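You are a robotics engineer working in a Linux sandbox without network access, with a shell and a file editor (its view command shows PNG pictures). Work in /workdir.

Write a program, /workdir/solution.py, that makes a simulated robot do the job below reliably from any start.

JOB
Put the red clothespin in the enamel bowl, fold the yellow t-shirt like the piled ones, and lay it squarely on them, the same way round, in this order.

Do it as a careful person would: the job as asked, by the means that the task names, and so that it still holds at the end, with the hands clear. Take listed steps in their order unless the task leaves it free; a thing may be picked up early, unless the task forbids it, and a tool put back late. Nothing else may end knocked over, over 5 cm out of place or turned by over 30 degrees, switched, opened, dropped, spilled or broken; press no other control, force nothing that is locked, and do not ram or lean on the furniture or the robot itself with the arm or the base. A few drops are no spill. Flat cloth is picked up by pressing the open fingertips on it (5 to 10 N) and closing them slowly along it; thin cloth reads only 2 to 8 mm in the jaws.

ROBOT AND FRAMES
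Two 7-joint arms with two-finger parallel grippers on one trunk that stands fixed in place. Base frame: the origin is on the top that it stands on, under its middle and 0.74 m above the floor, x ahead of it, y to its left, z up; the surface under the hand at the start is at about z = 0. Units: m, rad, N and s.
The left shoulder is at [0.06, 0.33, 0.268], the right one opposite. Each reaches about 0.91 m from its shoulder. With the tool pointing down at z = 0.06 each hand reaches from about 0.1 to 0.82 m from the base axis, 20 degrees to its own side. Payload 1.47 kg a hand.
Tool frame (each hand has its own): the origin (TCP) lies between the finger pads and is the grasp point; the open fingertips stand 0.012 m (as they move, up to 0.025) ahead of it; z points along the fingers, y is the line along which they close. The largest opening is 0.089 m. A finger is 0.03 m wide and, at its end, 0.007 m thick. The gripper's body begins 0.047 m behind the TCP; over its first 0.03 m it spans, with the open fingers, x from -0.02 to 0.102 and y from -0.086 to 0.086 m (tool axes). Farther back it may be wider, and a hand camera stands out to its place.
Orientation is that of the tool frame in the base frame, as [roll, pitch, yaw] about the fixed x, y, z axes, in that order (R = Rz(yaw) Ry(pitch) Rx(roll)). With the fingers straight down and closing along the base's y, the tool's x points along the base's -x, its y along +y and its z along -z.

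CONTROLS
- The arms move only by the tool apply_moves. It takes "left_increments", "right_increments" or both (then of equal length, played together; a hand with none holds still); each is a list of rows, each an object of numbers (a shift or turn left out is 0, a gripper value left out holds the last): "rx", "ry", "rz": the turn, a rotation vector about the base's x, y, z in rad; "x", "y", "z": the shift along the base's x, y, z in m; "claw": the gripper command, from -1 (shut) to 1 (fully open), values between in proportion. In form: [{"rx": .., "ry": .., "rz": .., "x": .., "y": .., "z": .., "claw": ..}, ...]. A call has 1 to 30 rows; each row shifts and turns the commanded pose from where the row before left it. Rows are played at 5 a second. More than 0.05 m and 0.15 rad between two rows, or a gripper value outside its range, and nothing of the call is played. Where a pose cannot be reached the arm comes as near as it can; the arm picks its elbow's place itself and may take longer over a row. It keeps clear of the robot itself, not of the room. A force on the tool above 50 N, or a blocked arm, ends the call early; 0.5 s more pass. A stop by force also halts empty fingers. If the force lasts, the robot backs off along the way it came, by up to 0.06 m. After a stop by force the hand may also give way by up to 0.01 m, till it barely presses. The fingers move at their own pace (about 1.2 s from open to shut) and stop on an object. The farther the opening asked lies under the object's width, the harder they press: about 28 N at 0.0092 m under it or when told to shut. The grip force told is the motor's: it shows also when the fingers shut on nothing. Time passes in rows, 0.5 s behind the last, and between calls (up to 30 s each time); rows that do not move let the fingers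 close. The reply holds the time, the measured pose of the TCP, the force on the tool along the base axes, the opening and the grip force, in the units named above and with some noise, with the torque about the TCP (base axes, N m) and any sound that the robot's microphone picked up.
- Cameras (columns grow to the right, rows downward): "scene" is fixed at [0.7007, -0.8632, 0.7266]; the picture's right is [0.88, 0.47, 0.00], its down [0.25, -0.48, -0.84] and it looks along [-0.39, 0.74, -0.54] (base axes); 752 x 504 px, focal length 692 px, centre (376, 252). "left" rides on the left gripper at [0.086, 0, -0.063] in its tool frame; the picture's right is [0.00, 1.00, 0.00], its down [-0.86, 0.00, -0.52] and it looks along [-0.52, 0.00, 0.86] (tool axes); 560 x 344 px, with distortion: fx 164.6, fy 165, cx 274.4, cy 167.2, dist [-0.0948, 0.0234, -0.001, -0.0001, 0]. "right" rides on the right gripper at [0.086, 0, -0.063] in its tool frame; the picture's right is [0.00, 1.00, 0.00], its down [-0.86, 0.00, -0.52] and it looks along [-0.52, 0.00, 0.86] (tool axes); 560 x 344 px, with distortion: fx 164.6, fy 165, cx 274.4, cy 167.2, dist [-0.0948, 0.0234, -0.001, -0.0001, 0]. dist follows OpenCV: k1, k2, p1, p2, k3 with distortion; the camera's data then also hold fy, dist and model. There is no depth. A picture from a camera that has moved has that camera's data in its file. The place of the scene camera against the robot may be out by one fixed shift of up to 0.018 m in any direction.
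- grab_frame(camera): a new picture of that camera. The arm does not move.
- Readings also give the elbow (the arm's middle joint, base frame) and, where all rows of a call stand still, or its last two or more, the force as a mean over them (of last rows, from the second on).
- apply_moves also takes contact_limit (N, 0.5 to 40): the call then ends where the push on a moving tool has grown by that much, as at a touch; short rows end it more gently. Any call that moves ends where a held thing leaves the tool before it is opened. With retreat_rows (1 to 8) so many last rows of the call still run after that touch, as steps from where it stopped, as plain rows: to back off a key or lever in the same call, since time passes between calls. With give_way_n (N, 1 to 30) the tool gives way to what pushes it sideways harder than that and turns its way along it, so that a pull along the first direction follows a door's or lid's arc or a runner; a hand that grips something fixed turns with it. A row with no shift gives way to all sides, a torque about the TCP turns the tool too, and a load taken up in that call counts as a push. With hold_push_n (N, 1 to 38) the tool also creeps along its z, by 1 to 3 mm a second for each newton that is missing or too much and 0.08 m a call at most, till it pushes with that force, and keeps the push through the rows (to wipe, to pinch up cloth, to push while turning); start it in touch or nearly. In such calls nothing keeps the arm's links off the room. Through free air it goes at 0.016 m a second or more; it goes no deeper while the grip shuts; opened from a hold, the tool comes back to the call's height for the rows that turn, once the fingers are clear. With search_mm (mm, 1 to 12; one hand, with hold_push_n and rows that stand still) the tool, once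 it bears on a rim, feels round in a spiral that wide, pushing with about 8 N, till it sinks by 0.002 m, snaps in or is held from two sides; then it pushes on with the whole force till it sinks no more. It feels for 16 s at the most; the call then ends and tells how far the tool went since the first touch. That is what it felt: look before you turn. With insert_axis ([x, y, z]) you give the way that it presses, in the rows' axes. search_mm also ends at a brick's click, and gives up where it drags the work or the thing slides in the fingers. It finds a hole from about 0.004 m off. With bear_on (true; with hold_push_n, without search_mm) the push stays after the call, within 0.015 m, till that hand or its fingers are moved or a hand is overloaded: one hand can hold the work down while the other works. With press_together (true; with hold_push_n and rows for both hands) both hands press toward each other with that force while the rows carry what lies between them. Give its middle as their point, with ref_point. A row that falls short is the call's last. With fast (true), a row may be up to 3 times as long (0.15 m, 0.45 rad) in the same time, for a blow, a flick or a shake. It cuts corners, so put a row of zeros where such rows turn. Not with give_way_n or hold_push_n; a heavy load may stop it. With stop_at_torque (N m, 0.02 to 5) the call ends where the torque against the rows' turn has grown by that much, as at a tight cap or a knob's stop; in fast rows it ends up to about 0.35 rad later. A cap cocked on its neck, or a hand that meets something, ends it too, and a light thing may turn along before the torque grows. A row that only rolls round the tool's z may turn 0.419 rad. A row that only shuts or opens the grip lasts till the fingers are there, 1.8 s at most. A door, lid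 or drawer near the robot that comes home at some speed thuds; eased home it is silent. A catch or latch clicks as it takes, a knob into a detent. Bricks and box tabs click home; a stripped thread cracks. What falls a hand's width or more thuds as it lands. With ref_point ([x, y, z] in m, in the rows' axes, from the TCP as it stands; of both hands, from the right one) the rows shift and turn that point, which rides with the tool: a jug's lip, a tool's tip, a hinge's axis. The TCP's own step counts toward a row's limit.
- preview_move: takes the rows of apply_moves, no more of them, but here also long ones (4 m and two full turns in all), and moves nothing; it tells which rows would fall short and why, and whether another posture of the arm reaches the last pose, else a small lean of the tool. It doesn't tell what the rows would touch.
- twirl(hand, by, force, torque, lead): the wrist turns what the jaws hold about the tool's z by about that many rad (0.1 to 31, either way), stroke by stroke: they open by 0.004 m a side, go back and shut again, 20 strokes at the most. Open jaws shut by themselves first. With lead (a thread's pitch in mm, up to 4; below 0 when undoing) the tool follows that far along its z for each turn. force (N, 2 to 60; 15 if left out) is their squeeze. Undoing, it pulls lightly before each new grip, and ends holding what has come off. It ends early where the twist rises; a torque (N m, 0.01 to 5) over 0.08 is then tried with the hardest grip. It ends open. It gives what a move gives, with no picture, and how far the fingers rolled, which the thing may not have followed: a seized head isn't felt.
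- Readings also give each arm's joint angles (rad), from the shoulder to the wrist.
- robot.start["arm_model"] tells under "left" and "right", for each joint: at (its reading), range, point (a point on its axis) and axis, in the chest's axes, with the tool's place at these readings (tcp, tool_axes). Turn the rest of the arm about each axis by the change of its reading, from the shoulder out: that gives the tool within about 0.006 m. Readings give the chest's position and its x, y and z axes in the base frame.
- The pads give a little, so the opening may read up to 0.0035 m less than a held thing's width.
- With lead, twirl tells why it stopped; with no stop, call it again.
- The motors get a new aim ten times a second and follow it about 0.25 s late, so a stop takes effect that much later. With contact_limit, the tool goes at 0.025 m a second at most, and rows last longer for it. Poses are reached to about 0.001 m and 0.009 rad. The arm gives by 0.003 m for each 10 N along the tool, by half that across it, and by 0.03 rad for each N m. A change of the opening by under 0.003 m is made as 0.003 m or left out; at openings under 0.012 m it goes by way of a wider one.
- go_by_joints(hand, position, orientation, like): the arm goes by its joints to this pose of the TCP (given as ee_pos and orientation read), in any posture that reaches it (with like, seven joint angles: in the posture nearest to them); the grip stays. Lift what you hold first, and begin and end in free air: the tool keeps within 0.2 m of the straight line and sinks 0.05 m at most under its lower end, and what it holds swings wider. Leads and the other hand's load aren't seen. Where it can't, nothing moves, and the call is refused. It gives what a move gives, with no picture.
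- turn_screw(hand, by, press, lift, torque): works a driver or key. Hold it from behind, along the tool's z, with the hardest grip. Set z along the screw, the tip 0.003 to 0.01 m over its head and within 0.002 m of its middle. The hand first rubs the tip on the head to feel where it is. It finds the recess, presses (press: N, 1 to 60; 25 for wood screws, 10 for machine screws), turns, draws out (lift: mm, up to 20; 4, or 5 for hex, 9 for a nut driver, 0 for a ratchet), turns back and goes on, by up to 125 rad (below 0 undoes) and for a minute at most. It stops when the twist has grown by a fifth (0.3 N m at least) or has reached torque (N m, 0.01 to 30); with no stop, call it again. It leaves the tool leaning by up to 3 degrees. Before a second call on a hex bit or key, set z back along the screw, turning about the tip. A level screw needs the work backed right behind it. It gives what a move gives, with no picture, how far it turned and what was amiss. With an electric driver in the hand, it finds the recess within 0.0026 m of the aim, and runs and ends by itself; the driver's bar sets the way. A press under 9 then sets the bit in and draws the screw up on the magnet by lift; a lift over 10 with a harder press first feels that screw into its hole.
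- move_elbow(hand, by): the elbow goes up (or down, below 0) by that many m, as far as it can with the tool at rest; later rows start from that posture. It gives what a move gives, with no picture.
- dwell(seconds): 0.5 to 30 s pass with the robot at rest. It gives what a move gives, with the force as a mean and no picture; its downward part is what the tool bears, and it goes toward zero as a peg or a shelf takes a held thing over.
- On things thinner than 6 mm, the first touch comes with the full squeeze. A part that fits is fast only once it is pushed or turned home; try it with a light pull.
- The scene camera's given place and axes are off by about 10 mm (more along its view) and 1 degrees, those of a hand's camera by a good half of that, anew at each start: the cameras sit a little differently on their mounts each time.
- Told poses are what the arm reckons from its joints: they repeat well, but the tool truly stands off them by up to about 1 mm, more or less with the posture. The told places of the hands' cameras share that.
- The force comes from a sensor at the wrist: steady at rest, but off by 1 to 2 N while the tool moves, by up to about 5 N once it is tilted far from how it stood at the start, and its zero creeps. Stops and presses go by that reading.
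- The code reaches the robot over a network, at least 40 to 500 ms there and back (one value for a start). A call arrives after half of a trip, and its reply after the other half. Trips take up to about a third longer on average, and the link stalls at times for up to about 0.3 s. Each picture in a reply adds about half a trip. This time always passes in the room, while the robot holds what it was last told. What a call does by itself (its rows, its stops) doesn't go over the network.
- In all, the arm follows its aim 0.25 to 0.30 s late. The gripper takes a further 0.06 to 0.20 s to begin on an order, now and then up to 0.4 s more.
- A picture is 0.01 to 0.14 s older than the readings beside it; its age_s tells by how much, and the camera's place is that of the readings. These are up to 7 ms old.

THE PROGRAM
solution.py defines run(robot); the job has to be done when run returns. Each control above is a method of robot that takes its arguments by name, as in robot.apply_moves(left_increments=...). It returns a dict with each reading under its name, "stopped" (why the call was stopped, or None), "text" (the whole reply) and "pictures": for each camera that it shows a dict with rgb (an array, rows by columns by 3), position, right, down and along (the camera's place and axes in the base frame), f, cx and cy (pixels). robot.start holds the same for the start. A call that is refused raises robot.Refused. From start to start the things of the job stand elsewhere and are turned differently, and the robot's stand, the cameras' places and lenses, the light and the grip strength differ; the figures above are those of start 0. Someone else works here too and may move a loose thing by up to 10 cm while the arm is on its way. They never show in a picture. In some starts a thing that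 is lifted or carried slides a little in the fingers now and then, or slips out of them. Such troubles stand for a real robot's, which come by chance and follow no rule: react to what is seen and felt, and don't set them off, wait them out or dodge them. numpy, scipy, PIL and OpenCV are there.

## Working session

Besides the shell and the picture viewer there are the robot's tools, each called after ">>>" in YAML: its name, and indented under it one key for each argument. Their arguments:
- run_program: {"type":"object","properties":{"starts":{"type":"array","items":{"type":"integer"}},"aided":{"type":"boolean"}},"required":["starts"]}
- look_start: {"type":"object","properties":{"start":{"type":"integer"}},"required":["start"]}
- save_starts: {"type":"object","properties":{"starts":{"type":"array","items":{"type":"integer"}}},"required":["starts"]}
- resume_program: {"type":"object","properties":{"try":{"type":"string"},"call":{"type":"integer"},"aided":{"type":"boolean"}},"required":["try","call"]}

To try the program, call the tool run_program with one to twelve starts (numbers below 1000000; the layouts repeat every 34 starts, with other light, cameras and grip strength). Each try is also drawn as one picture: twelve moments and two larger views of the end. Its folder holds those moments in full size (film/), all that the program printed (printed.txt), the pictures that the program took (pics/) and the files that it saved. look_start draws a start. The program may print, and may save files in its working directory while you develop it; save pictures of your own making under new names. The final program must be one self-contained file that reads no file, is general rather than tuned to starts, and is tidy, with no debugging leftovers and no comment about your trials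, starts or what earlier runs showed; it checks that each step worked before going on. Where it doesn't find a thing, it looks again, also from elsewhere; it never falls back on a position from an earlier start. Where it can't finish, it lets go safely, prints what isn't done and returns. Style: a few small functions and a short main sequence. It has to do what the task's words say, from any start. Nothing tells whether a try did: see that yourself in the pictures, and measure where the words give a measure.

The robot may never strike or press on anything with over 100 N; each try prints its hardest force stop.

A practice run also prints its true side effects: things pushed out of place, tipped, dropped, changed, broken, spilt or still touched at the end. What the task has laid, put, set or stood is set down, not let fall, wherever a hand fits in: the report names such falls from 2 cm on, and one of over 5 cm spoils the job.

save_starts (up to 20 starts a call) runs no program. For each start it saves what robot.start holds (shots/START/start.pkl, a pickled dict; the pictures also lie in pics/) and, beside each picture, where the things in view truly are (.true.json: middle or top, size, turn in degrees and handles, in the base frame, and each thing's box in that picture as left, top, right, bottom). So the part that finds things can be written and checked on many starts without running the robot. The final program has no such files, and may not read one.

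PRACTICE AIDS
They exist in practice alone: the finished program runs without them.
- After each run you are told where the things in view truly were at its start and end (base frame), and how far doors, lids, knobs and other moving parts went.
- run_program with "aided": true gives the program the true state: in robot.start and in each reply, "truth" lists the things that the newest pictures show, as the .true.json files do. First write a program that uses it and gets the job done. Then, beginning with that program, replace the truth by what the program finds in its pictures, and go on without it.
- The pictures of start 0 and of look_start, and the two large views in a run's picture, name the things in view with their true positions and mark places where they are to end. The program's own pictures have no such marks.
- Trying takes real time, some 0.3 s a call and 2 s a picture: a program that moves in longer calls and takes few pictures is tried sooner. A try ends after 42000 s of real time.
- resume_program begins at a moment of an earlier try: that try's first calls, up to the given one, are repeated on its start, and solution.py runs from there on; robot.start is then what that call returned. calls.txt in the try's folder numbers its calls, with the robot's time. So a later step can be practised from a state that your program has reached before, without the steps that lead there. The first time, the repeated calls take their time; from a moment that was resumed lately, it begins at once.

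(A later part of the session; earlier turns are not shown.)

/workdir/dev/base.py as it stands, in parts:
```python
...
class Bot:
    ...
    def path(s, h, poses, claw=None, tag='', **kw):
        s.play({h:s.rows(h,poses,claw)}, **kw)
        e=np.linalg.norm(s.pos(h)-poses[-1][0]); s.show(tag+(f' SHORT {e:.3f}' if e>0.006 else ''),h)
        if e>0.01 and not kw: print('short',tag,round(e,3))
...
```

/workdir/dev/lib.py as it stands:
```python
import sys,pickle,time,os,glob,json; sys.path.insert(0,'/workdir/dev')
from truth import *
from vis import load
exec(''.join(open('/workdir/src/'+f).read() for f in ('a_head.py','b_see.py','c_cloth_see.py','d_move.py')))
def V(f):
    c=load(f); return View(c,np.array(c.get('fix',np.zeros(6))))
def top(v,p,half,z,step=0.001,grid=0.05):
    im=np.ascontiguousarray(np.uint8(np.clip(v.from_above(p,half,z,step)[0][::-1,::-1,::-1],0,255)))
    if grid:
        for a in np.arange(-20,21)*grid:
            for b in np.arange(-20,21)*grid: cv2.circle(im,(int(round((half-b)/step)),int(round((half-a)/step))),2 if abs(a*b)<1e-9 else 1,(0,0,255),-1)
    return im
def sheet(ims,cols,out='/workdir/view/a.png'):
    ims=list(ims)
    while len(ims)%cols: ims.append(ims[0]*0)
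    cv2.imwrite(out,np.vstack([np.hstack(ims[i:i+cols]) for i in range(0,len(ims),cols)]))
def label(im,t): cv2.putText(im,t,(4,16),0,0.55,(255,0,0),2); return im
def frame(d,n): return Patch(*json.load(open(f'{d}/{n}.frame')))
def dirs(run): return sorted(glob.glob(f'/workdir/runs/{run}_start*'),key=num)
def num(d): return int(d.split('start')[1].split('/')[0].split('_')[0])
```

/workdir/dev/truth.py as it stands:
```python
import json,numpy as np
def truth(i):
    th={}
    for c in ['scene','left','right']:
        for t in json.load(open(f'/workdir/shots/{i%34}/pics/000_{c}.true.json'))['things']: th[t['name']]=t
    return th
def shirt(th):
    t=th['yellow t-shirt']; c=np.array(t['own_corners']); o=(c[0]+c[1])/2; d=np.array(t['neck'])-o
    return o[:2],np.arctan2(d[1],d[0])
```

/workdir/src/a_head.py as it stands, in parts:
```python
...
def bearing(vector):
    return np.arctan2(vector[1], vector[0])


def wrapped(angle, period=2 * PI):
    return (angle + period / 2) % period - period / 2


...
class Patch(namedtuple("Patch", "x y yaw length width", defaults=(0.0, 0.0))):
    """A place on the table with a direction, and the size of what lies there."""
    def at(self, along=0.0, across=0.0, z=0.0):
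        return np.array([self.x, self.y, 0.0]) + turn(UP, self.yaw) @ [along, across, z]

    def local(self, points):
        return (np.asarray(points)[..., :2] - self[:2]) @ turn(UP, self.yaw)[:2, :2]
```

View /workdir/view/a.png

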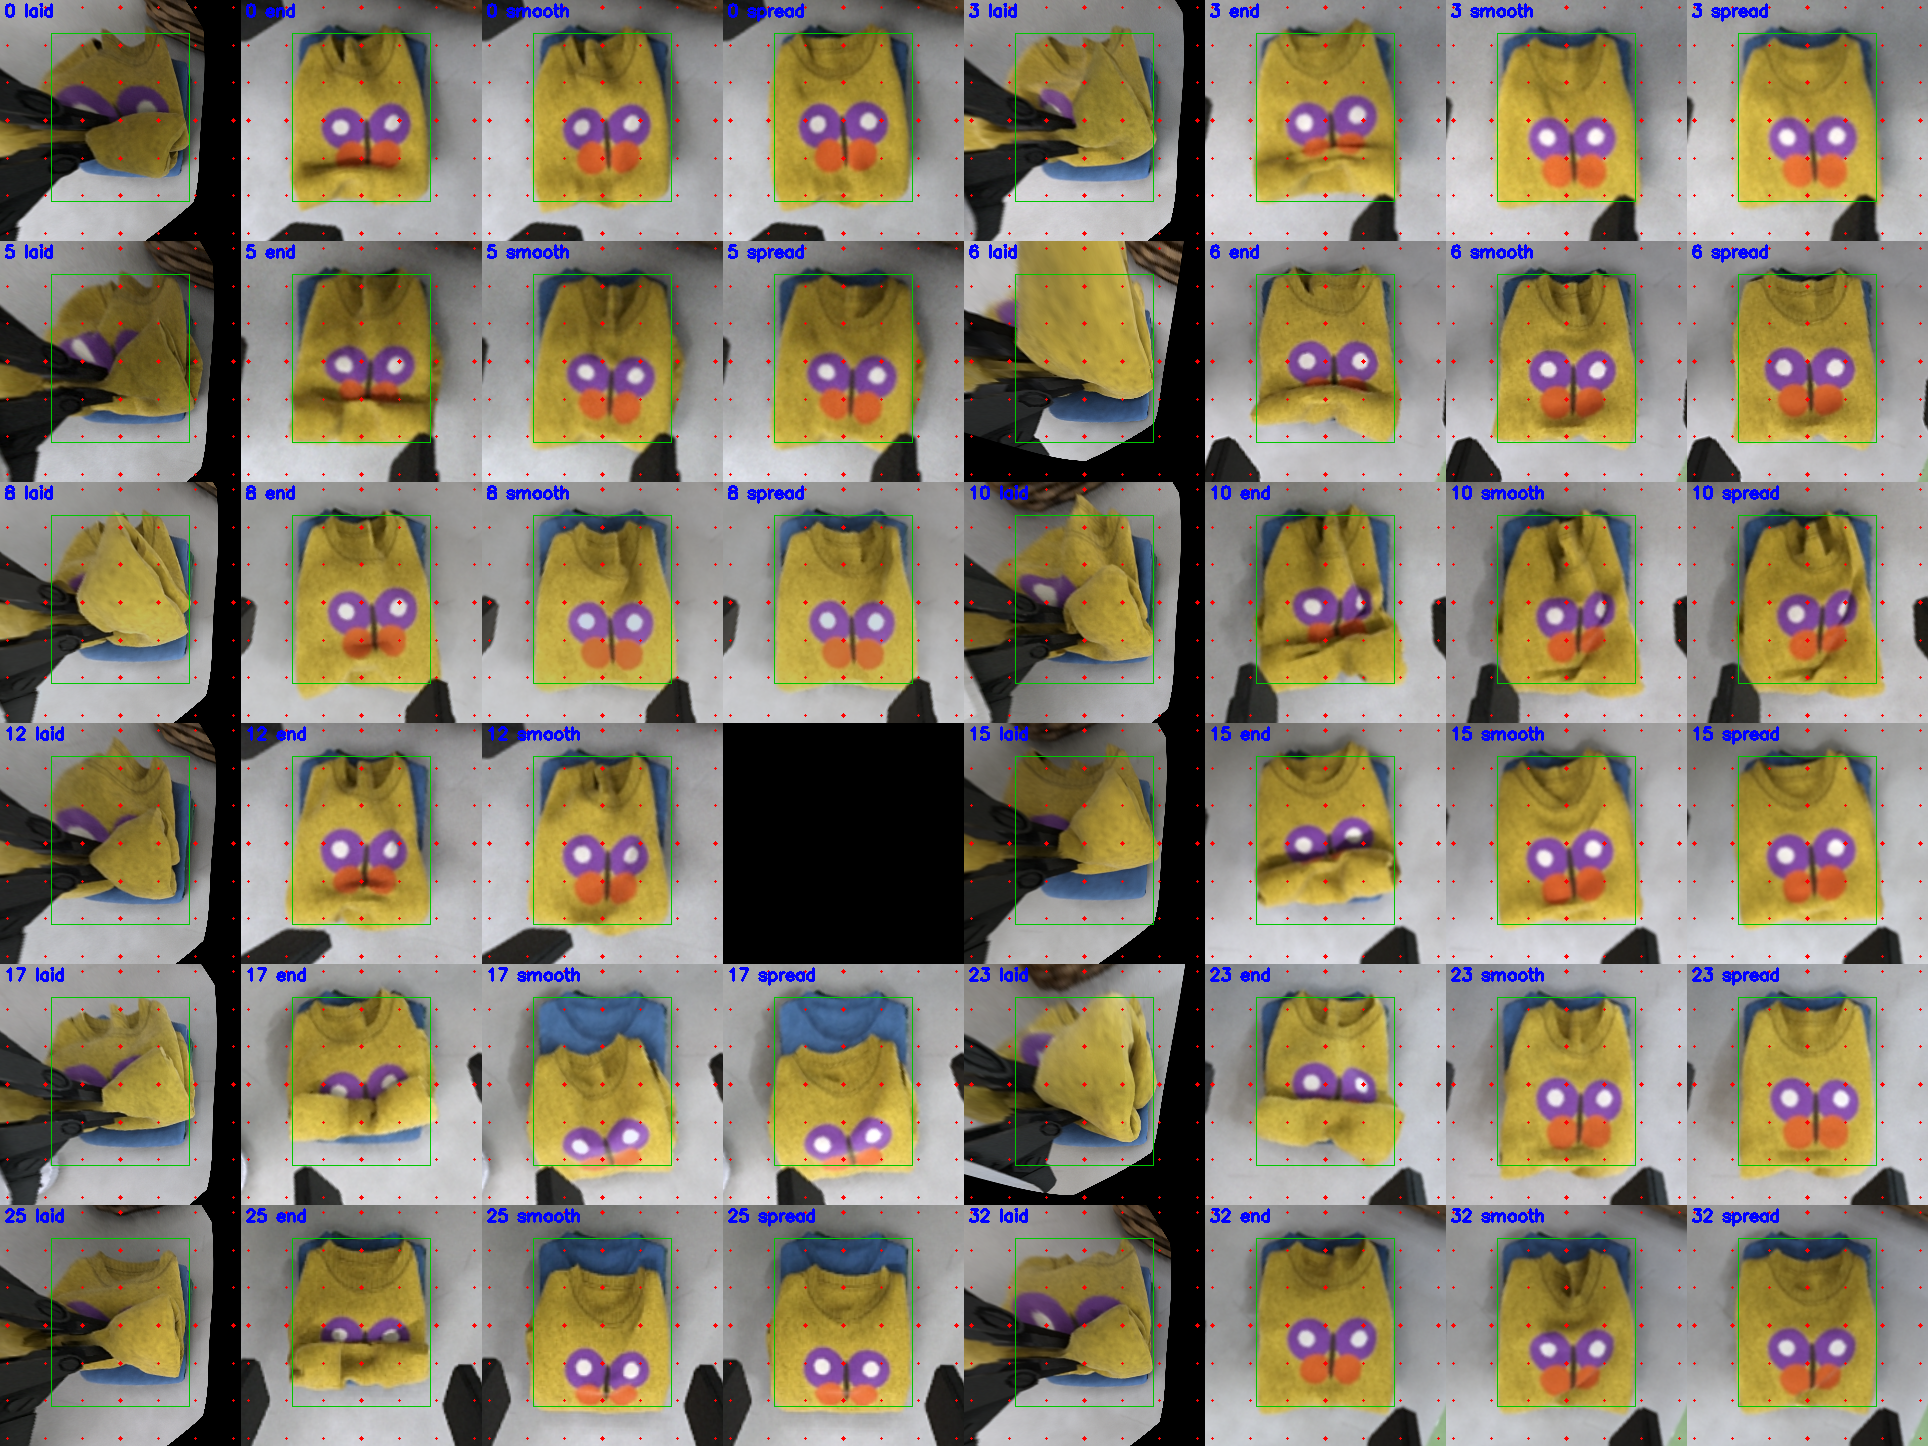

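```bash
cd /workdir; for k in 17 25 6 3; do echo == $k; sed -n '/pic laid/,$p' runs/015_start$k/log.txt | cut -c1-150 | grep -v '^pic' | grep -v fly; done; echo; grep -h "hold_push" runs/015_start17/log.txt | cut -c1-170; cat runs/015_start17/calls.txt | tail -5 | cut -c1-200
```

```text
== 17
[128.8 3400] R play 6 {} tip=[ 0.194 -0.555  0.183] z=[ 0.2   0.02 -0.98] f=[-0.2, -0.3, 0.3] gap=0.04 g=0.0 q=[-0.6 -0.9 -0.5  2.8 -0.3  1.1  0.6] 
[134.5 3445] R play 1 {} tip=[ 0.229 -0.566  0.236] z=[ 0.39  0.34 -0.85] f=[-0.3, -0.2, 0.1] gap=0.0889 g=0.1 q=[-1.3 -0.5 -0.   2.4  0.5  1.5 -2.2] 
end P(0.251 -0.541 0.314 0.173 0.189)
smooth tilt -0.0
[140.7 3499] R play 6 {} tip=[ 0.257 -0.541  0.052] z=[-0.15 -0.02 -0.99] f=[0.0, -0.2, 2.3] gap=0.0021 g=28.2 q=[-0.9 -0.3  0.1  2.8 -0.1  0.7  0.8] 
[143.4 3612] R play 10 {} tip=[ 0.211 -0.548  0.045] z=[-0.15 -0.02 -0.99] f=[0.7, 0.1, 0.4] gap=0.0889 g=0.1 q=[-0.9 -0.3  0.   2.9 -0.2  0.7  0.7] 
[144.7 3657] R play 3 {} tip=[ 0.223 -0.546  0.131] z=[-0.14 -0.02 -0.99] f=[0.0, -0.3, -0.1] gap=0.0889 g=0.1 q=[-0.9 -0.5  0.   2.7 -0.1  1.   0.7] 
smooth P(0.196 -0.554 0.209 0.169 0.187)
[152.9 3698] R play 4 {} tip=[ 0.255 -0.545  0.049] z=[-0.01  0.   -1.  ] f=[-0.1, -0.2, 0.1] gap=0.0497 g=0.1 q=[-0.8 -0.3 -0.   2.9 -0.   0.6 -1. ] 
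[154.9 3752] R play 7 {} tip=[ 0.255 -0.544  0.038] z=[-0.01  0.   -1.  ] f=[-0.2, 0.0, 0.5] gap=0.0889 g=0.0 q=[-0.8 -0.3 -0.   2.9 -0.   0.5 -1. ] 
[156.4 3780] R play 4 {} tip=[ 0.255 -0.544  0.142] z=[-0.  0. -1.] f=[-0.2, -0.5, -0.3] gap=0.0889 g=0.1 q=[-0.8 -0.6 -0.1  2.7 -0.   1.  -0.9] 
spread P(0.195 -0.554 0.279 0.168 0.188)
== 25
[116.1 2816] R play 1 {} tip=[ 0.275 -0.662  0.061] z=[ 0.1  -0.04 -0.99] f=[-0.4, 0.8, 4.1] gap=0.0092 g=26.1 q=[-0.4 -0.1 -0.6  2.6  0.1  0.5  0.8] 
[120.0 3005] R play 16 {} tip=[ 0.184 -0.629  0.159] z=[ 0.05 -0.02 -1.  ] f=[-0.3, 0.3, -0.4] gap=0.0299 g=0.0 q=[-0.6 -0.6 -0.6  2.6 -0.3  1.   1. ]
[125.2 3024] R play 1 {} tip=[ 0.286 -0.664  0.236] z=[ 0.49 -0.18 -0.86] f=[0.2, -0.2, 0.3] gap=0.0889 g=0.0 q=[-1.2 -0.5  0.   2.6  0.6  0.8 -1.2] 
end P(0.305 -0.667 -0.332 0.181 0.175)
smooth tilt 0.0
[130.4 3091] R play 6 {} tip=[ 0.311 -0.669  0.053] z=[-0.14  0.05 -0.99] f=[-0.1, 0.3, 3.9] gap=0.002 g=28.3 q=[-0.9  0.2  0.   2.3 -0.1  0.8  1.1] 
[133.0 3268] R play 10 {} tip=[ 0.266 -0.654  0.045] z=[-0.14  0.05 -0.99] f=[0.7, 0.5, 0.0] gap=0.0889 g=0.1 q=[-1.   0.1 -0.   2.4 -0.1  0.8  1. ] 
[134.2 3328] R play 3 {} tip=[ 0.279 -0.658  0.131] z=[-0.14  0.05 -0.99] f=[0.0, 0.6, 0.1] gap=0.0889 g=0.1 q=[-0.9 -0.1 -0.   2.3 -0.1  1.   1. ] 
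smooth P(0.275 -0.657 -0.358 0.182 0.180)
[141.4 3380] R play 4 {} tip=[ 0.332 -0.676  0.049] z=[-0.    0.01 -1.  ] f=[-0.1, 0.4, 0.4] gap=0.0499 g=0.0 q=[-0.9  0.2 -0.   2.3  0.   0.7 -0.6] 
[144.2 3502] R play 7 {} tip=[ 0.332 -0.675  0.038] z=[-0.    0.01 -1.  ] f=[-0.2, 0.1, 0.4] gap=0.0884 g=0.1 q=[-0.9  0.2 -0.   2.3  0.   0.6 -0.6] 
[145.7 3555] R play 4 {} tip=[ 0.333 -0.676  0.142] z=[-0.    0.01 -1.  ] f=[0.0, 0.2, -0.3] gap=0.0889 g=0.2 q=[-0.9 -0.  -0.   2.2  0.   0.9 -0.6] 
spread P(0.275 -0.656 -0.332 0.181 0.181)
== 6
[126.3 2923] R play 6 {} tip=[ 0.185 -0.575  0.177] z=[ 0.51  0.22 -0.83] f=[-0.2, -0.1, 0.2] gap=0.0401 g=0.1 q=[-0.5 -0.9 -1.   2.7 -0.2  1.1  0. ] 
[131.4 2991] R play 1 {} tip=[ 0.217 -0.569  0.236] z=[ 0.4   0.32 -0.86] f=[-0.2, 0.0, -0.1] gap=0.0887 g=0.1 q=[-1.3 -0.5 -0.1  2.4  0.4  1.5 -2.2] 
end P(0.235 -0.557 0.384 0.206 0.179)
smooth tilt -0.0
[137.3 3073] R play 6 {} tip=[ 0.241 -0.555  0.055] z=[-0.18 -0.08 -0.98] f=[0.7, 1.3, 8.1] gap=0.0037 g=21.7 q=[-1.  -0.3  0.2  2.8 -0.2  0.7  0.5] 
[140.1 3277] R play 10 {} tip=[ 0.198 -0.574  0.049] z=[-0.17 -0.07 -0.98] f=[1.8, 0.5, 3.3] gap=0.0887 g=1.2 q=[-1.  -0.3  0.1  2.9 -0.3  0.6  0.4] 
[141.4 3348] R play 3 {} tip=[ 0.211 -0.567  0.129] z=[-0.18 -0.08 -0.98] f=[0.6, 0.1, -0.1] gap=0.0884 g=0.0 q=[-1.  -0.5  0.1  2.7 -0.2  1.   0.4] 
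smooth P(0.221 -0.557 0.463 0.213 0.177)
[149.2 3415] R play 4 {} tip=[ 0.275 -0.533  0.05 ] z=[-0.  0. -1.] f=[0.0, 0.3, 1.4] gap=0.0503 g=0.4 q=[-0.7 -0.3 -0.   2.8 -0.   0.6 -1.2] 
[151.3 3531] R play 7 {} tip=[ 0.275 -0.534  0.039] z=[-0.  0. -1.] f=[0.3, -0.8, 1.6] gap=0.0891 g=0.5 q=[-0.7 -0.2 -0.   2.9 -0.   0.5 -1.2] 
[152.8 3587] R play 4 {} tip=[ 0.275 -0.533  0.142] z=[-0.  0. -1.] f=[0.2, -0.2, 0.2] gap=0.0887 g=0.1 q=[-0.7 -0.5 -0.   2.7 -0.   1.  -1.1] 
spread P(0.220 -0.553 0.471 0.217 0.181)
== 3
[123.1 2660] R play 1 {} tip=[ 0.209 -0.671  0.062] z=[ 0.1   0.05 -0.99] f=[-1.3, -0.8, 9.2] gap=0.0076 g=20.1 q=[-0.5 -0.1 -0.8  2.6  0.1  0.6 -0.2]
[127.2 2888] R play 16 {} tip=[ 0.124 -0.71   0.157] z=[ 0.04  0.03 -1.  ] f=[-0.1, -0.3, 0.7] gap=0.0296 g=0.0 q=[-0.6 -0.3 -0.8  2.4 -0.2  1.  -0.2]
[131.6 2905] R play 1 {} tip=[ 0.218 -0.649  0.236] z=[ 0.52 -0.01 -0.86] f=[-0.5, -0.3, 0.5] gap=0.0888 g=0.0 q=[-1.4 -0.5 -0.1  2.5  0.6  1.1 -1.7] 
end P(0.235 -0.656 0.480 0.217 0.181)
smooth tilt -0.0
[137.3 3038] R play 5 {} tip=[ 0.24  -0.655  0.052] z=[-0.13 -0.07 -0.99] f=[-0.7, -0.2, 5.0] gap=0.0048 g=18.3 q=[-1.1 -0.   0.1  2.6 -0.2  0.6  0.3]
[140.0 3228] R play 10 {} tip=[ 0.199 -0.675  0.045] z=[-0.13 -0.07 -0.99] f=[0.7, -0.1, 1.3] gap=0.0888 g=0.1 q=[-1.2 -0.   0.   2.6 -0.3  0.6  0.2] 
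[141.3 3296] R play 3 {} tip=[ 0.209 -0.669  0.131] z=[-0.13 -0.07 -0.99] f=[-0.4, -0.4, 0.0] gap=0.0888 g=0.1 q=[-1.1 -0.2  0.   2.5 -0.2  0.9  0.1] 
smooth P(0.222 -0.658 0.593 0.208 0.181)
[149.1 3387] R play 4 {} tip=[ 0.276 -0.63   0.05 ] z=[-0. -0. -1.] f=[-0.4, -0.4, 0.5] gap=0.05 g=0.1 q=[-0.9 -0.  -0.   2.6 -0.   0.6 -1.4] 
[151.2 3478] R play 7 {} tip=[ 0.276 -0.63   0.039] z=[-0. -0. -1.] f=[-0.2, -0.6, 0.9] gap=0.0884 g=0.1 q=[-0.9 -0.  -0.   2.6 -0.   0.6 -1.4] 
[152.7 3529] R play 4 {} tip=[ 0.276 -0.629  0.142] z=[-0. -0. -1.] f=[-0.4, -0.4, 0.4] gap=0.0884 g=0.1 q=[-0.9 -0.3 -0.1  2.5 -0.   0.9 -1.4] 
spread P(0.222 -0.658 0.576 0.207 0.182)

[54.8 463] R play 6 {'hold_push_n': 7} tip=[0.472 0.009 0.003] z=[ 0.01  0.   -1.  ] f=[0.6, -0.7, 6.2] gap=0.0031 g=24.2 q=[ 0.7  0.5  0.   2.  -0.   0.6  0.7] 
[70.3 1044] R play 6 {'hold_push_n': 7} tip=[ 0.462 -0.422  0.002] z=[ 0.   -0.01 -1.  ] f=[-0.5, 0.6, 6.4] gap=0.0031 g=8.4 q=[-0.2  0.2 -0.   2.5  0.   0.5 -0.2] 
[86.6 1287] R play 9 {'hold_push_n': 4} tip=[ 0.341 -0.166 -0.01 ] z=[ 0. -0. -1.] f=[-0.1, -2.2, 5.2] gap=0.0889 g=0.0 q=[ 0.5  0.   0.1  2.8 -0.   0.3 -0.9] 
[97.5 1421] R play 6 {'hold_push_n': 7} tip=[ 0.221 -0.151  0.002] z=[ 0.03  0.   -1.  ] f=[-1.2, -0.7, 9.6] gap=0.0044 g=10.8 q=[ 0.9 -0.3 -0.   3.1 -0.1  0.4 -0.5] 
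[115.0 1892] R play 8 {'hold_push_n': 7} tip=[ 0.465 -0.19   0.008] z=[ 0.12 -0.01 -0.99] f=[-0.1, -0.2, 9.2] gap=0.0112 g=12.8 q=[ 0.4  0.2 -0.   2.5 -0.1  0.3 -0.9] 
82 156.4 s apply_moves
83 158.7 s go_by_joints
84 158.8 s grab_frame
85 161.1 s go_by_joints
86 161.2 s grab_frame
```

```bash
cd /workdir; python3 - <<'E'
exec(open('/workdir/dev/lib.py').read())
ims=[]
for k in (0,3,5,6,8,23):
    d=f'/workdir/runs/015_start{k}'
    F=frame(d,'pile')
    a=top(V(f'{d}/spread.png'),Patch(*F.at(-0.02)[:2],F.yaw),0.15,0.054,0.3/400,0)[:400,:400]
    b=cv2.imread(f'{d}/low.png'); b=cv2.resize(b[40:300,130:420],(446,400),interpolation=cv2.INTER_CUBIC)
    ims.append(label(np.ascontiguousarray(np.hstack([a,b])),str(k)))
sheet(ims,2)
E
```

```text
(no output)
```

View /workdir/view/a.png

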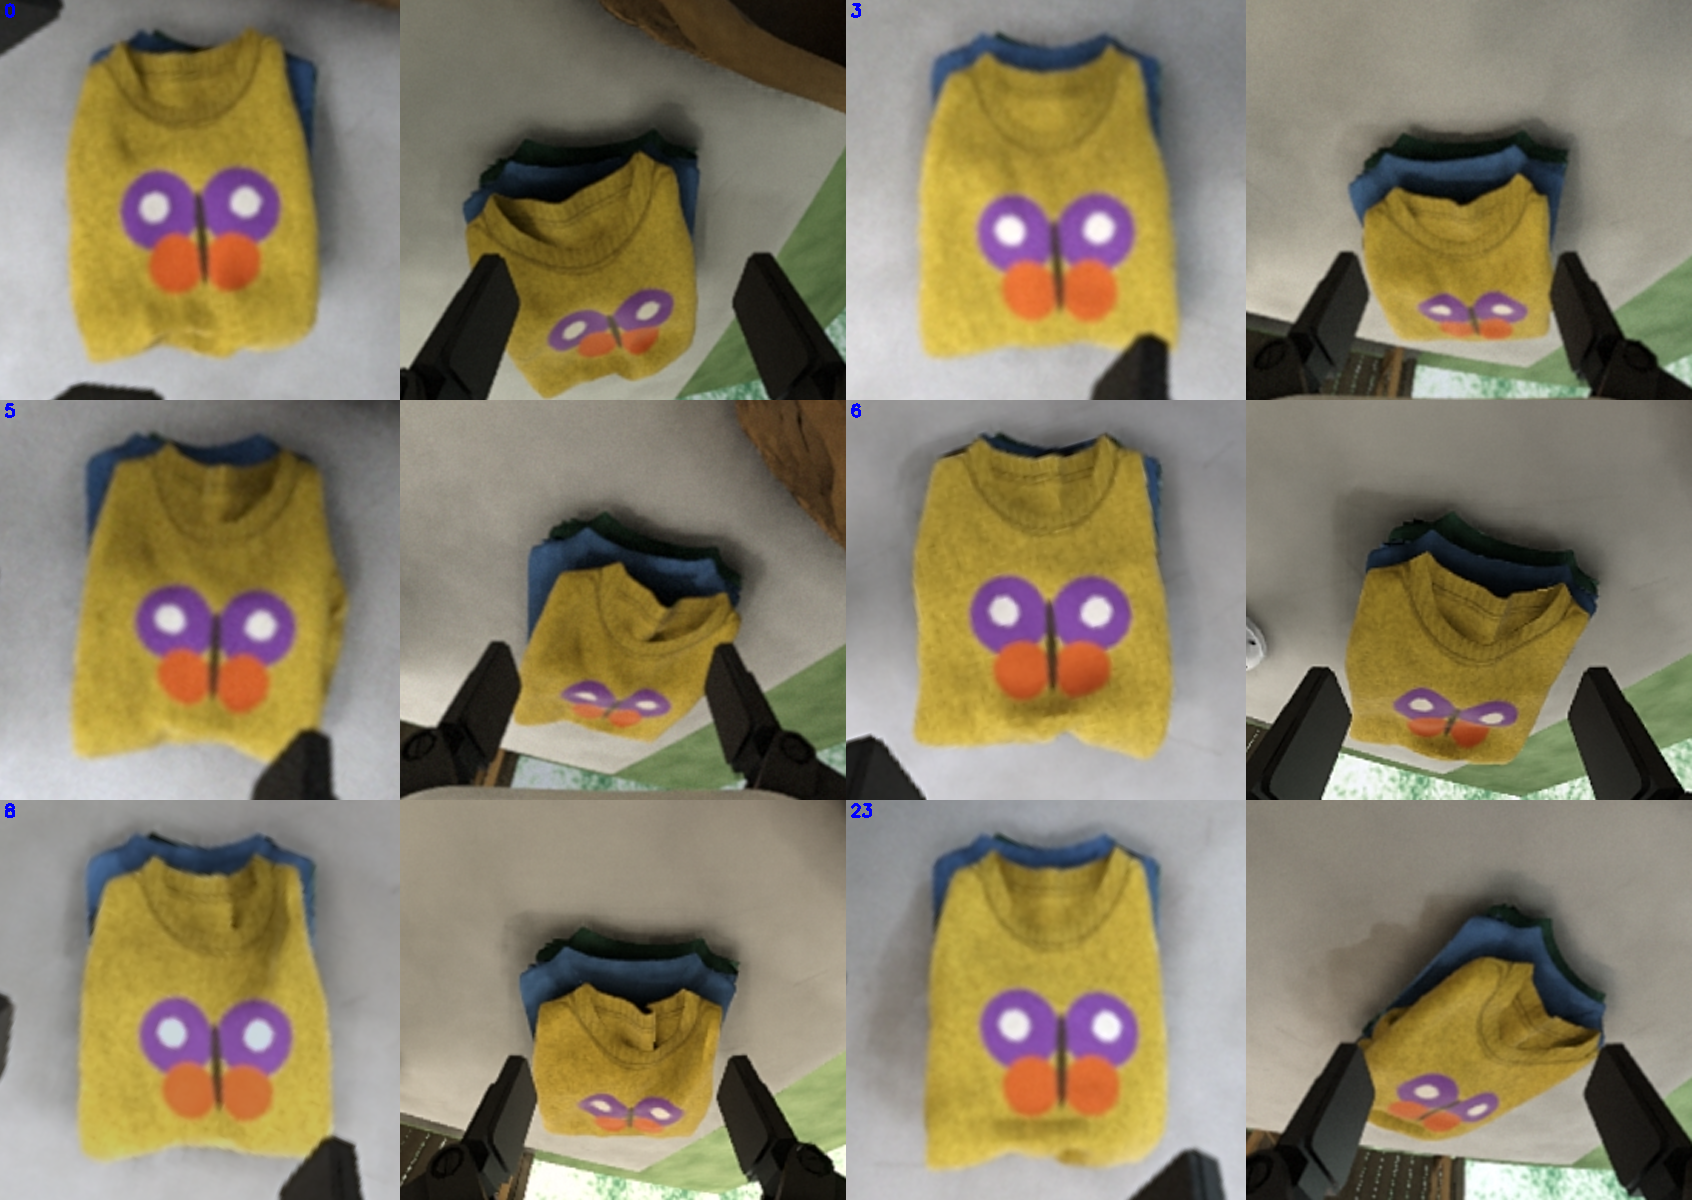

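```bash
cd /workdir; grep -A3 "^VAR" runs/014_start16/solution.py | cut -c1-400; grep -A1 "^P = " runs/014_start16/solution.py; sed -n '/^def lay_on_pile/,/^def shortened/p' runs/014_start16/solution.py | tail -16; python3 - <<'E'
exec(open('/workdir/dev/lib.py').read())
ims=[]
for r,k in (('014',16),('014',21),('014',29),('014',24),('014',22),('014',4),('015',3),('015',5),('015',6),('015',8),('015',25),('015',32)):
    d=f'/workdir/runs/{r}_start{k}'
    b=cv2.imread(f'{d}/hang.png')[60:344,130:430]
    F=frame(d,'pile')
    a=top(V(f'{d}/end.png'),Patch(*F.at(-0.02)[:2],F.yaw),0.15,0.054,0.3/284,0)[:284,:284]
    ims.append(label(np.ascontiguousarray(np.hstack([b,a])),f'{r} {k}'))
sheet(ims,3)
E
```

```text
VAR = {0: dict(swipe=1, hw=0.06, fake=(0.02, 0, 0)), 2: dict(hw=0.045, wz=0.023, su=0.06, s0=0.035, fake=(0, 0.02, 0)), 20: dict(swipe=1, hw=0.05, hwz=0.018, over=0.04, sz=0.013, fake=(0, 0, 0.15)),
       15: dict(hw=0.06, hwz=0.018, over=0.04, su=0.03, nz=0.014, fake=(0.02, -0.015, 0)), 26: dict(swipe=1, swz=0.016, hw=0.045, hp=0.2, wz=0.018, su=0.07, sz=0.008, fake=(0, 0, -0.15)),
       11: dict(hw=0.06, hp=0.2, lean0=-0.25, lean=0.1, wz=0.023, nz=0.01, fake=(-0.02, 0, 0.1)),
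       22: dict(swipe=1, hw=0.055, lean0=-0.25, fake=(0.025, 0, 0)), 24: dict(swipe=1, swz=0.016, hw=0.05, hh=0.12, wz=0.025, over=0.04, s0=0.035, fake=(0, -0.02, 0)),
P = dict(du=0.015, swipe=0, swz=0.013, hw=0.055, hh=0.1, hp=0.35, hz=0.022, hend=0.422, hwz=0.015, gw=0.085, over=0.025, lean0=0.0, lean=0.2, wz=0.02, arc=1.0,
         drag_u=0.16, drag_psi=-PI / 2, drag_f=4, su=0.05, sz=0.010, s0=0.05, nz=0.012, fake=(0, 0, 0))
    spin = wrapped(pile.yaw - packet.yaw) - PI
    lay = Track(hand, pile._replace(yaw=packet.yaw + spin))
    collar = -pile.length / 2 - 0.005
    first, end = collar - P['over'], collar + lying
    here, (there, last_tool) = hand.pose[0], lay.pose(first, PILE_TOP + hanging + 0.03, P['lean0'])
    tilt = Rotation.from_matrix(last_tool @ lay.upright.T).as_rotvec()
    hand.follow([hand.eased(here + (there - here) * [t, t, t ** 4], turn(tilt, t ** 3) @ turn(UP, spin * t) @ lift.upright) for t in np.arange(1, 27) / 26])
    dev_snap(hand, 'hang_s', 'scene'); dev_snap(hand, 'hang') #DEV
    def curve(t): return P['arc'] * np.sin(PI / 2 * t) + (1 - P['arc']) * t
    hand.follow([lay.pose(first + (end - first) * curve(t), PILE_TOP + (P['wz'] + 0.004) * t + hanging * curve(1 - t) * (1 - 0.05 * (1 - t)), P['lean0'] + (P['lean'] - P['lean0']) * t)
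                 for t in np.arange(0, 13) / 12])
    dev_snap(hand, 'laid'); dev_snap(hand, 'laid_s', 'scene') #DEV
    wipe_out(lay, end, pile.length / 2, PILE_TOP + P['wz'])


def shortened(opening):
```

View /workdir/view/a.png

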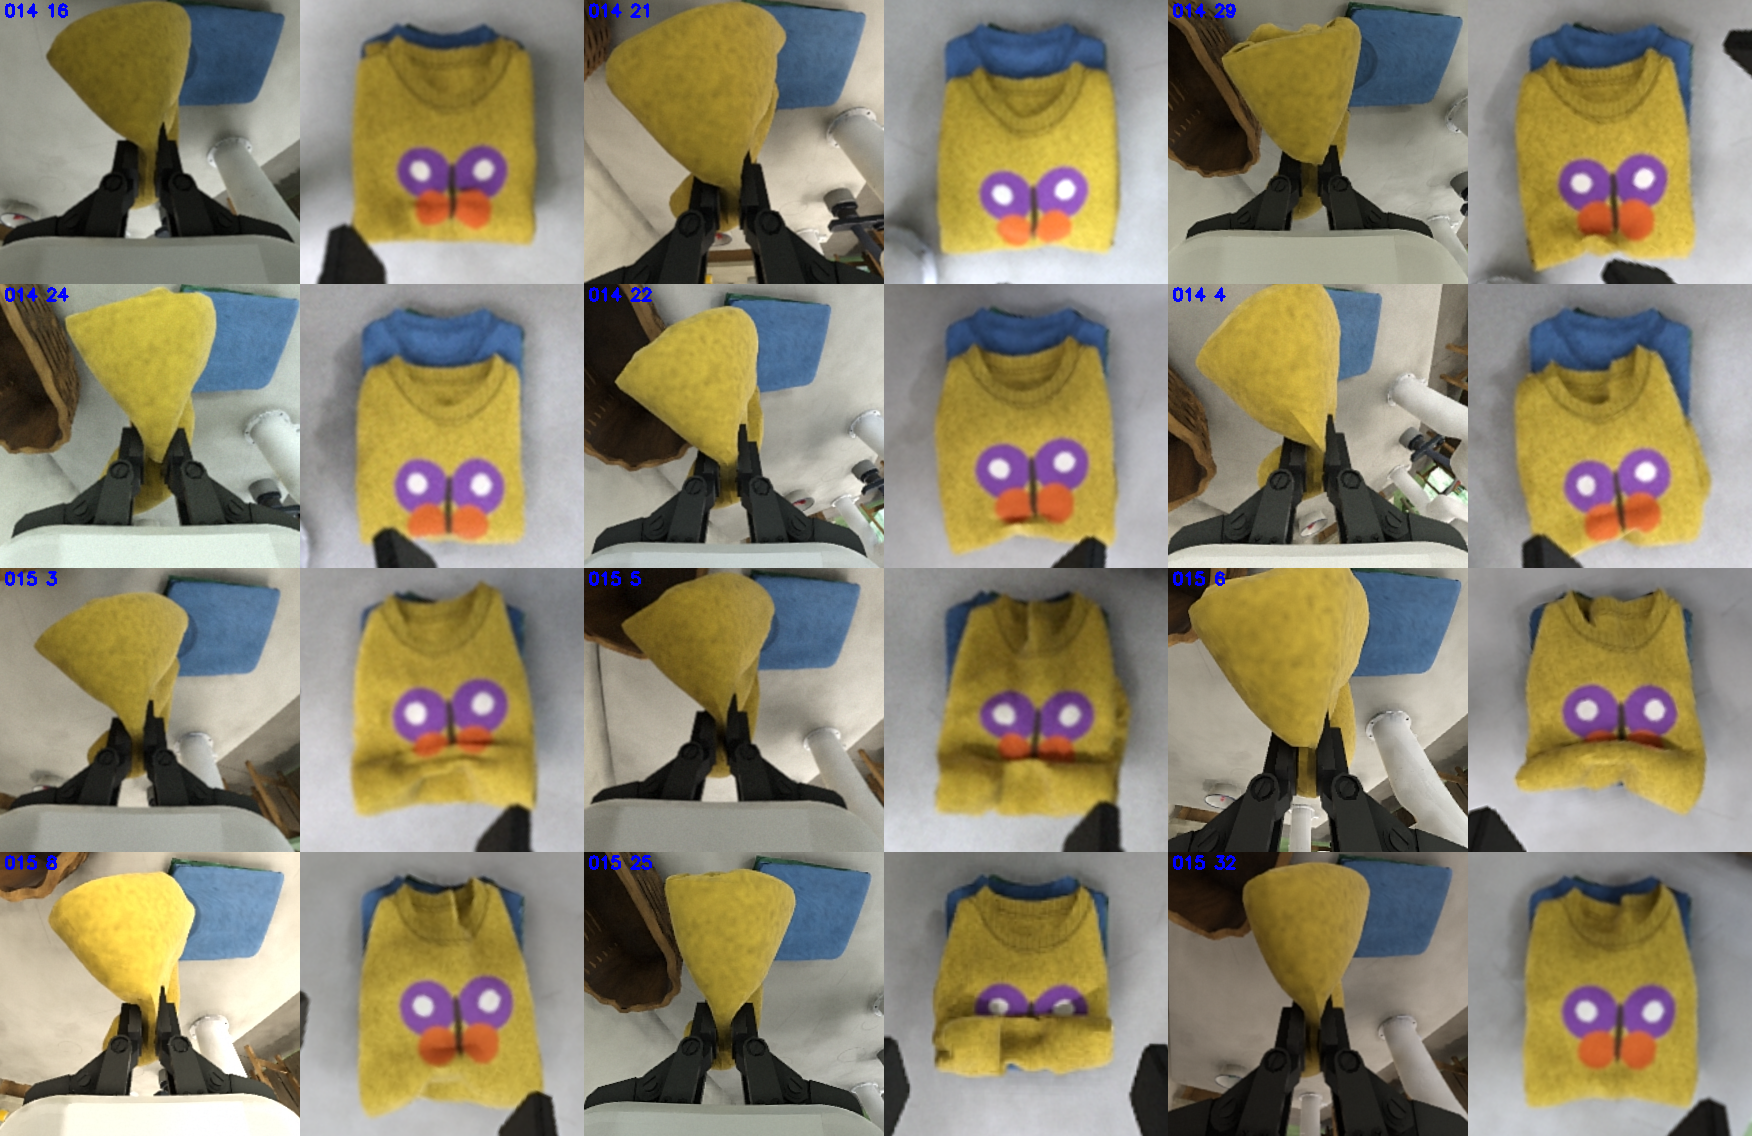

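```bash
cd /workdir; python3 - <<'E'
exec(open('/workdir/dev/lib.py').read())
ims=[]
for k in (16,21,29,24,22,4,2,15,20,26,11,0):
    d=f'/workdir/runs/014_start{k}'
    v=V(f'{d}/hang_s.png'); F=frame(d,'pile'); p=F.at(0.1,0,0.15)
    x,y,z=(p-v.place)@v.axes; c=v.lens@np.array([x/z,y/z,1])
    im=cv2.imread(f'{d}/hang_s.png'); s=0.17*692/z
    M=np.array([[160/s,0,160-160/s*c[0]],[0,160/s,160-160/s*c[1]]])
    ims.append(label(cv2.warpAffine(im,M,(320,320),flags=cv2.INTER_CUBIC),f'{k}'))
sheet(ims,6)
E
```

```text
(no output)
```

View /workdir/view/a.png

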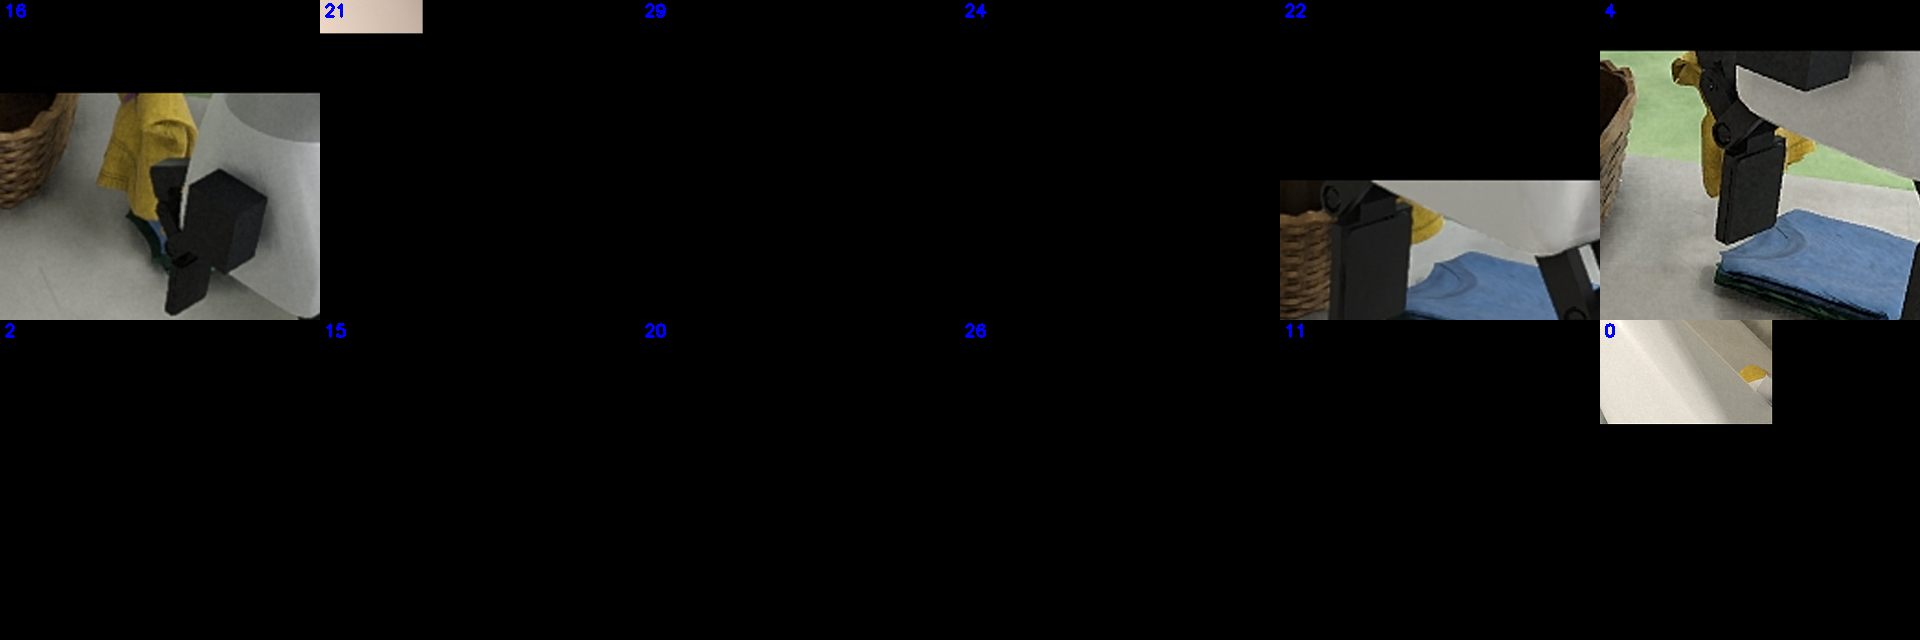

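```bash
cd /workdir; for k in 0 12 15 23; do echo == $k; grep -E "^pile|smooth tilt" runs/015_start$k/log.txt; sed -n '/smooth tilt/,$p' runs/015_start$k/log.txt | cut -c1-150 | sed -n 2,3p; done; python3 - <<'E'
exec(open('/workdir/dev/lib.py').read())
seen={}
for d in sorted(glob.glob('/workdir/runs/01[2-5]_start*')):
    if os.path.exists(d+'/pile.frame') and os.path.exists(d+'/shirt.frame'): seen[num(d)]=(frame(d,'pile'),frame(d,'shirt'))
for k,(p,s) in sorted(seen.items()):
    o=np.array(p[:2])-[0.06,-0.33]; print(k,'r=%.2f'%np.hypot(*o),'yaw-az=%d'%np.degrees(wrapped(p.yaw-bearing(o))),'in shirt',np.round(s.local(p[:2]),2),'dyaw',round(np.degrees(wrapped(p.yaw-s.yaw))),end=' | ' if k%2 else '\n')
E
```

```text
== 0
pile P(0.769 -0.477 1.108 0.211 0.178)
smooth tilt 0.06
[119.0 2794] R play 8 {} tip=[ 0.759 -0.488  0.053] z=[-0.01 -0.16 -0.99] f=[-1.2, 0.4, 3.9] gap=0.0 g=21.3 q=[-0.1  1.1 -0.2  0.8  0.   1.2  0.3] 
[121.6 2962] R play 10 {} tip=[ 0.738 -0.529  0.047] z=[-0.01 -0.16 -0.99] f=[-0.3, 0.2, 2.8] gap=0.0893 g=0.9 q=[-0.1  1.  -0.2  0.9  0.   1.2  0.2] 
== 12
pile P(0.748 -0.496 1.108 0.211 0.178)
smooth tilt 0.0
[119.9 3239] R play 6 {} tip=[ 0.736 -0.507  0.057] z=[-0.06 -0.14 -0.99] f=[-0.8, 0.7, 7.0] gap=0.002 g=28.0 q=[-0.2  1.1 -0.1  0.8 -0.1  1.3  0.3] 
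[122.6 3461] R play 10 {} tip=[ 0.717 -0.546  0.049] z=[-0.06 -0.13 -0.99] f=[0.5, 2.2, 5.2] gap=0.0896 g=1.5 q=[-0.2  1.  -0.1  1.  -0.1  1.2  0.2] 
== 15
pile P(0.715 -0.488 0.297 0.211 0.178)
smooth tilt 0.0
[139.8 3298] R play 5 {} tip=[ 0.72  -0.483  0.054] z=[-0.1  -0.03 -0.99] f=[-1.2, -0.1, 3.5] gap=0.0043 g=24.8 q=[-0.2  1.  -0.   0.9 -0.   1.3  1.1]
[142.6 3489] R play 10 {} tip=[ 0.677 -0.496  0.044] z=[-0.09 -0.03 -1.  ] f=[0.8, 0.6, 1.4] gap=0.0888 g=0.0 q=[-0.2  0.8 -0.1  1.3 -0.   1.1  1. ] 
== 23
pile P(0.681 -0.475 0.244 0.210 0.177)
smooth tilt -0.0
smooth tilt 0.0
[96.3 1559] R play 8 {} tip=[ 0.559 -0.113  0.013] z=[ 0.11  0.11 -0.99] f=[-2.0, -1.5, 7.7] gap=0.0 g=20.5 q=[ 0.1  0.5  0.2  2.1 -0.1  0.5 -1.9] 
[99.0 1709] R play 10 {} tip=[ 0.591 -0.082  0.005] z=[ 0.11  0.1  -0.99] f=[-0.6, -1.6, 4.2] gap=0.09 g=2.4 q=[ 0.2  0.6  0.2  1.9 -0.1  0.5 -1.8] 
0 r=0.72 yaw-az=75 in shirt [ 0.24 -0.42] dyaw 18
1 r=0.36 yaw-az=89 in shirt [ 0.08 -0.44] dyaw 33 | 2 r=0.71 yaw-az=56 in shirt [ 0.14 -0.43] dyaw -4
3 r=0.37 yaw-az=87 in shirt [ 0.07 -0.42] dyaw 29 | 4 r=0.35 yaw-az=34 in shirt [ 0.07 -0.42] dyaw -22
5 r=0.42 yaw-az=64 in shirt [ 0.21 -0.48] dyaw 20 | 6 r=0.28 yaw-az=74 in shirt [ 0.12 -0.47] dyaw 25
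7 r=0.36 yaw-az=57 in shirt [ 0.09 -0.36] dyaw 2 | 8 r=0.37 yaw-az=79 in shirt [ 0.08 -0.41] dyaw 24
9 r=0.27 yaw-az=20 in shirt [ 0.09 -0.38] dyaw -12 | 10 r=0.41 yaw-az=23 in shirt [ 0.26 -0.47] dyaw -10
11 r=0.59 yaw-az=90 in shirt [ 0.15 -0.41] dyaw 33 | 12 r=0.71 yaw-az=77 in shirt [ 0.16 -0.4 ] dyaw 19
13 r=0.63 yaw-az=45 in shirt [ 0.12 -0.41] dyaw -18 | 14 r=0.67 yaw-az=49 in shirt [ 0.18 -0.39] dyaw -10
15 r=0.67 yaw-az=30 in shirt [ 0.16 -0.4 ] dyaw -28 | 16 r=0.29 yaw-az=67 in shirt [ 0.21 -0.39] dyaw 40
17 r=0.29 yaw-az=57 in shirt [ 0.09 -0.34] dyaw 10 | 18 r=0.61 yaw-az=45 in shirt [ 0.17 -0.34] dyaw -10
19 r=0.33 yaw-az=65 in shirt [ 0.11 -0.34] dyaw 14 | 20 r=0.67 yaw-az=77 in shirt [ 0.09 -0.41] dyaw 14
21 r=0.26 yaw-az=42 in shirt [ 0.08 -0.32] dyaw -5 | 22 r=0.49 yaw-az=36 in shirt [ 0.21 -0.42] dyaw -16
23 r=0.64 yaw-az=27 in shirt [ 0.18 -0.34] dyaw -30 | 24 r=0.29 yaw-az=51 in shirt [ 0.22 -0.48] dyaw 0
25 r=0.43 yaw-az=34 in shirt [ 0.14 -0.38] dyaw -15 | 26 r=0.69 yaw-az=36 in shirt [ 0.09 -0.44] dyaw -40
29 r=0.28 yaw-az=27 in shirt [ 0.24 -0.45] dyaw -9 | 31 r=0.30 yaw-az=51 in shirt [ 0.21 -0.41] dyaw 34 | 32 r=0.40 yaw-az=70 in shirt [ 0.15 -0.44] dyaw 25
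```

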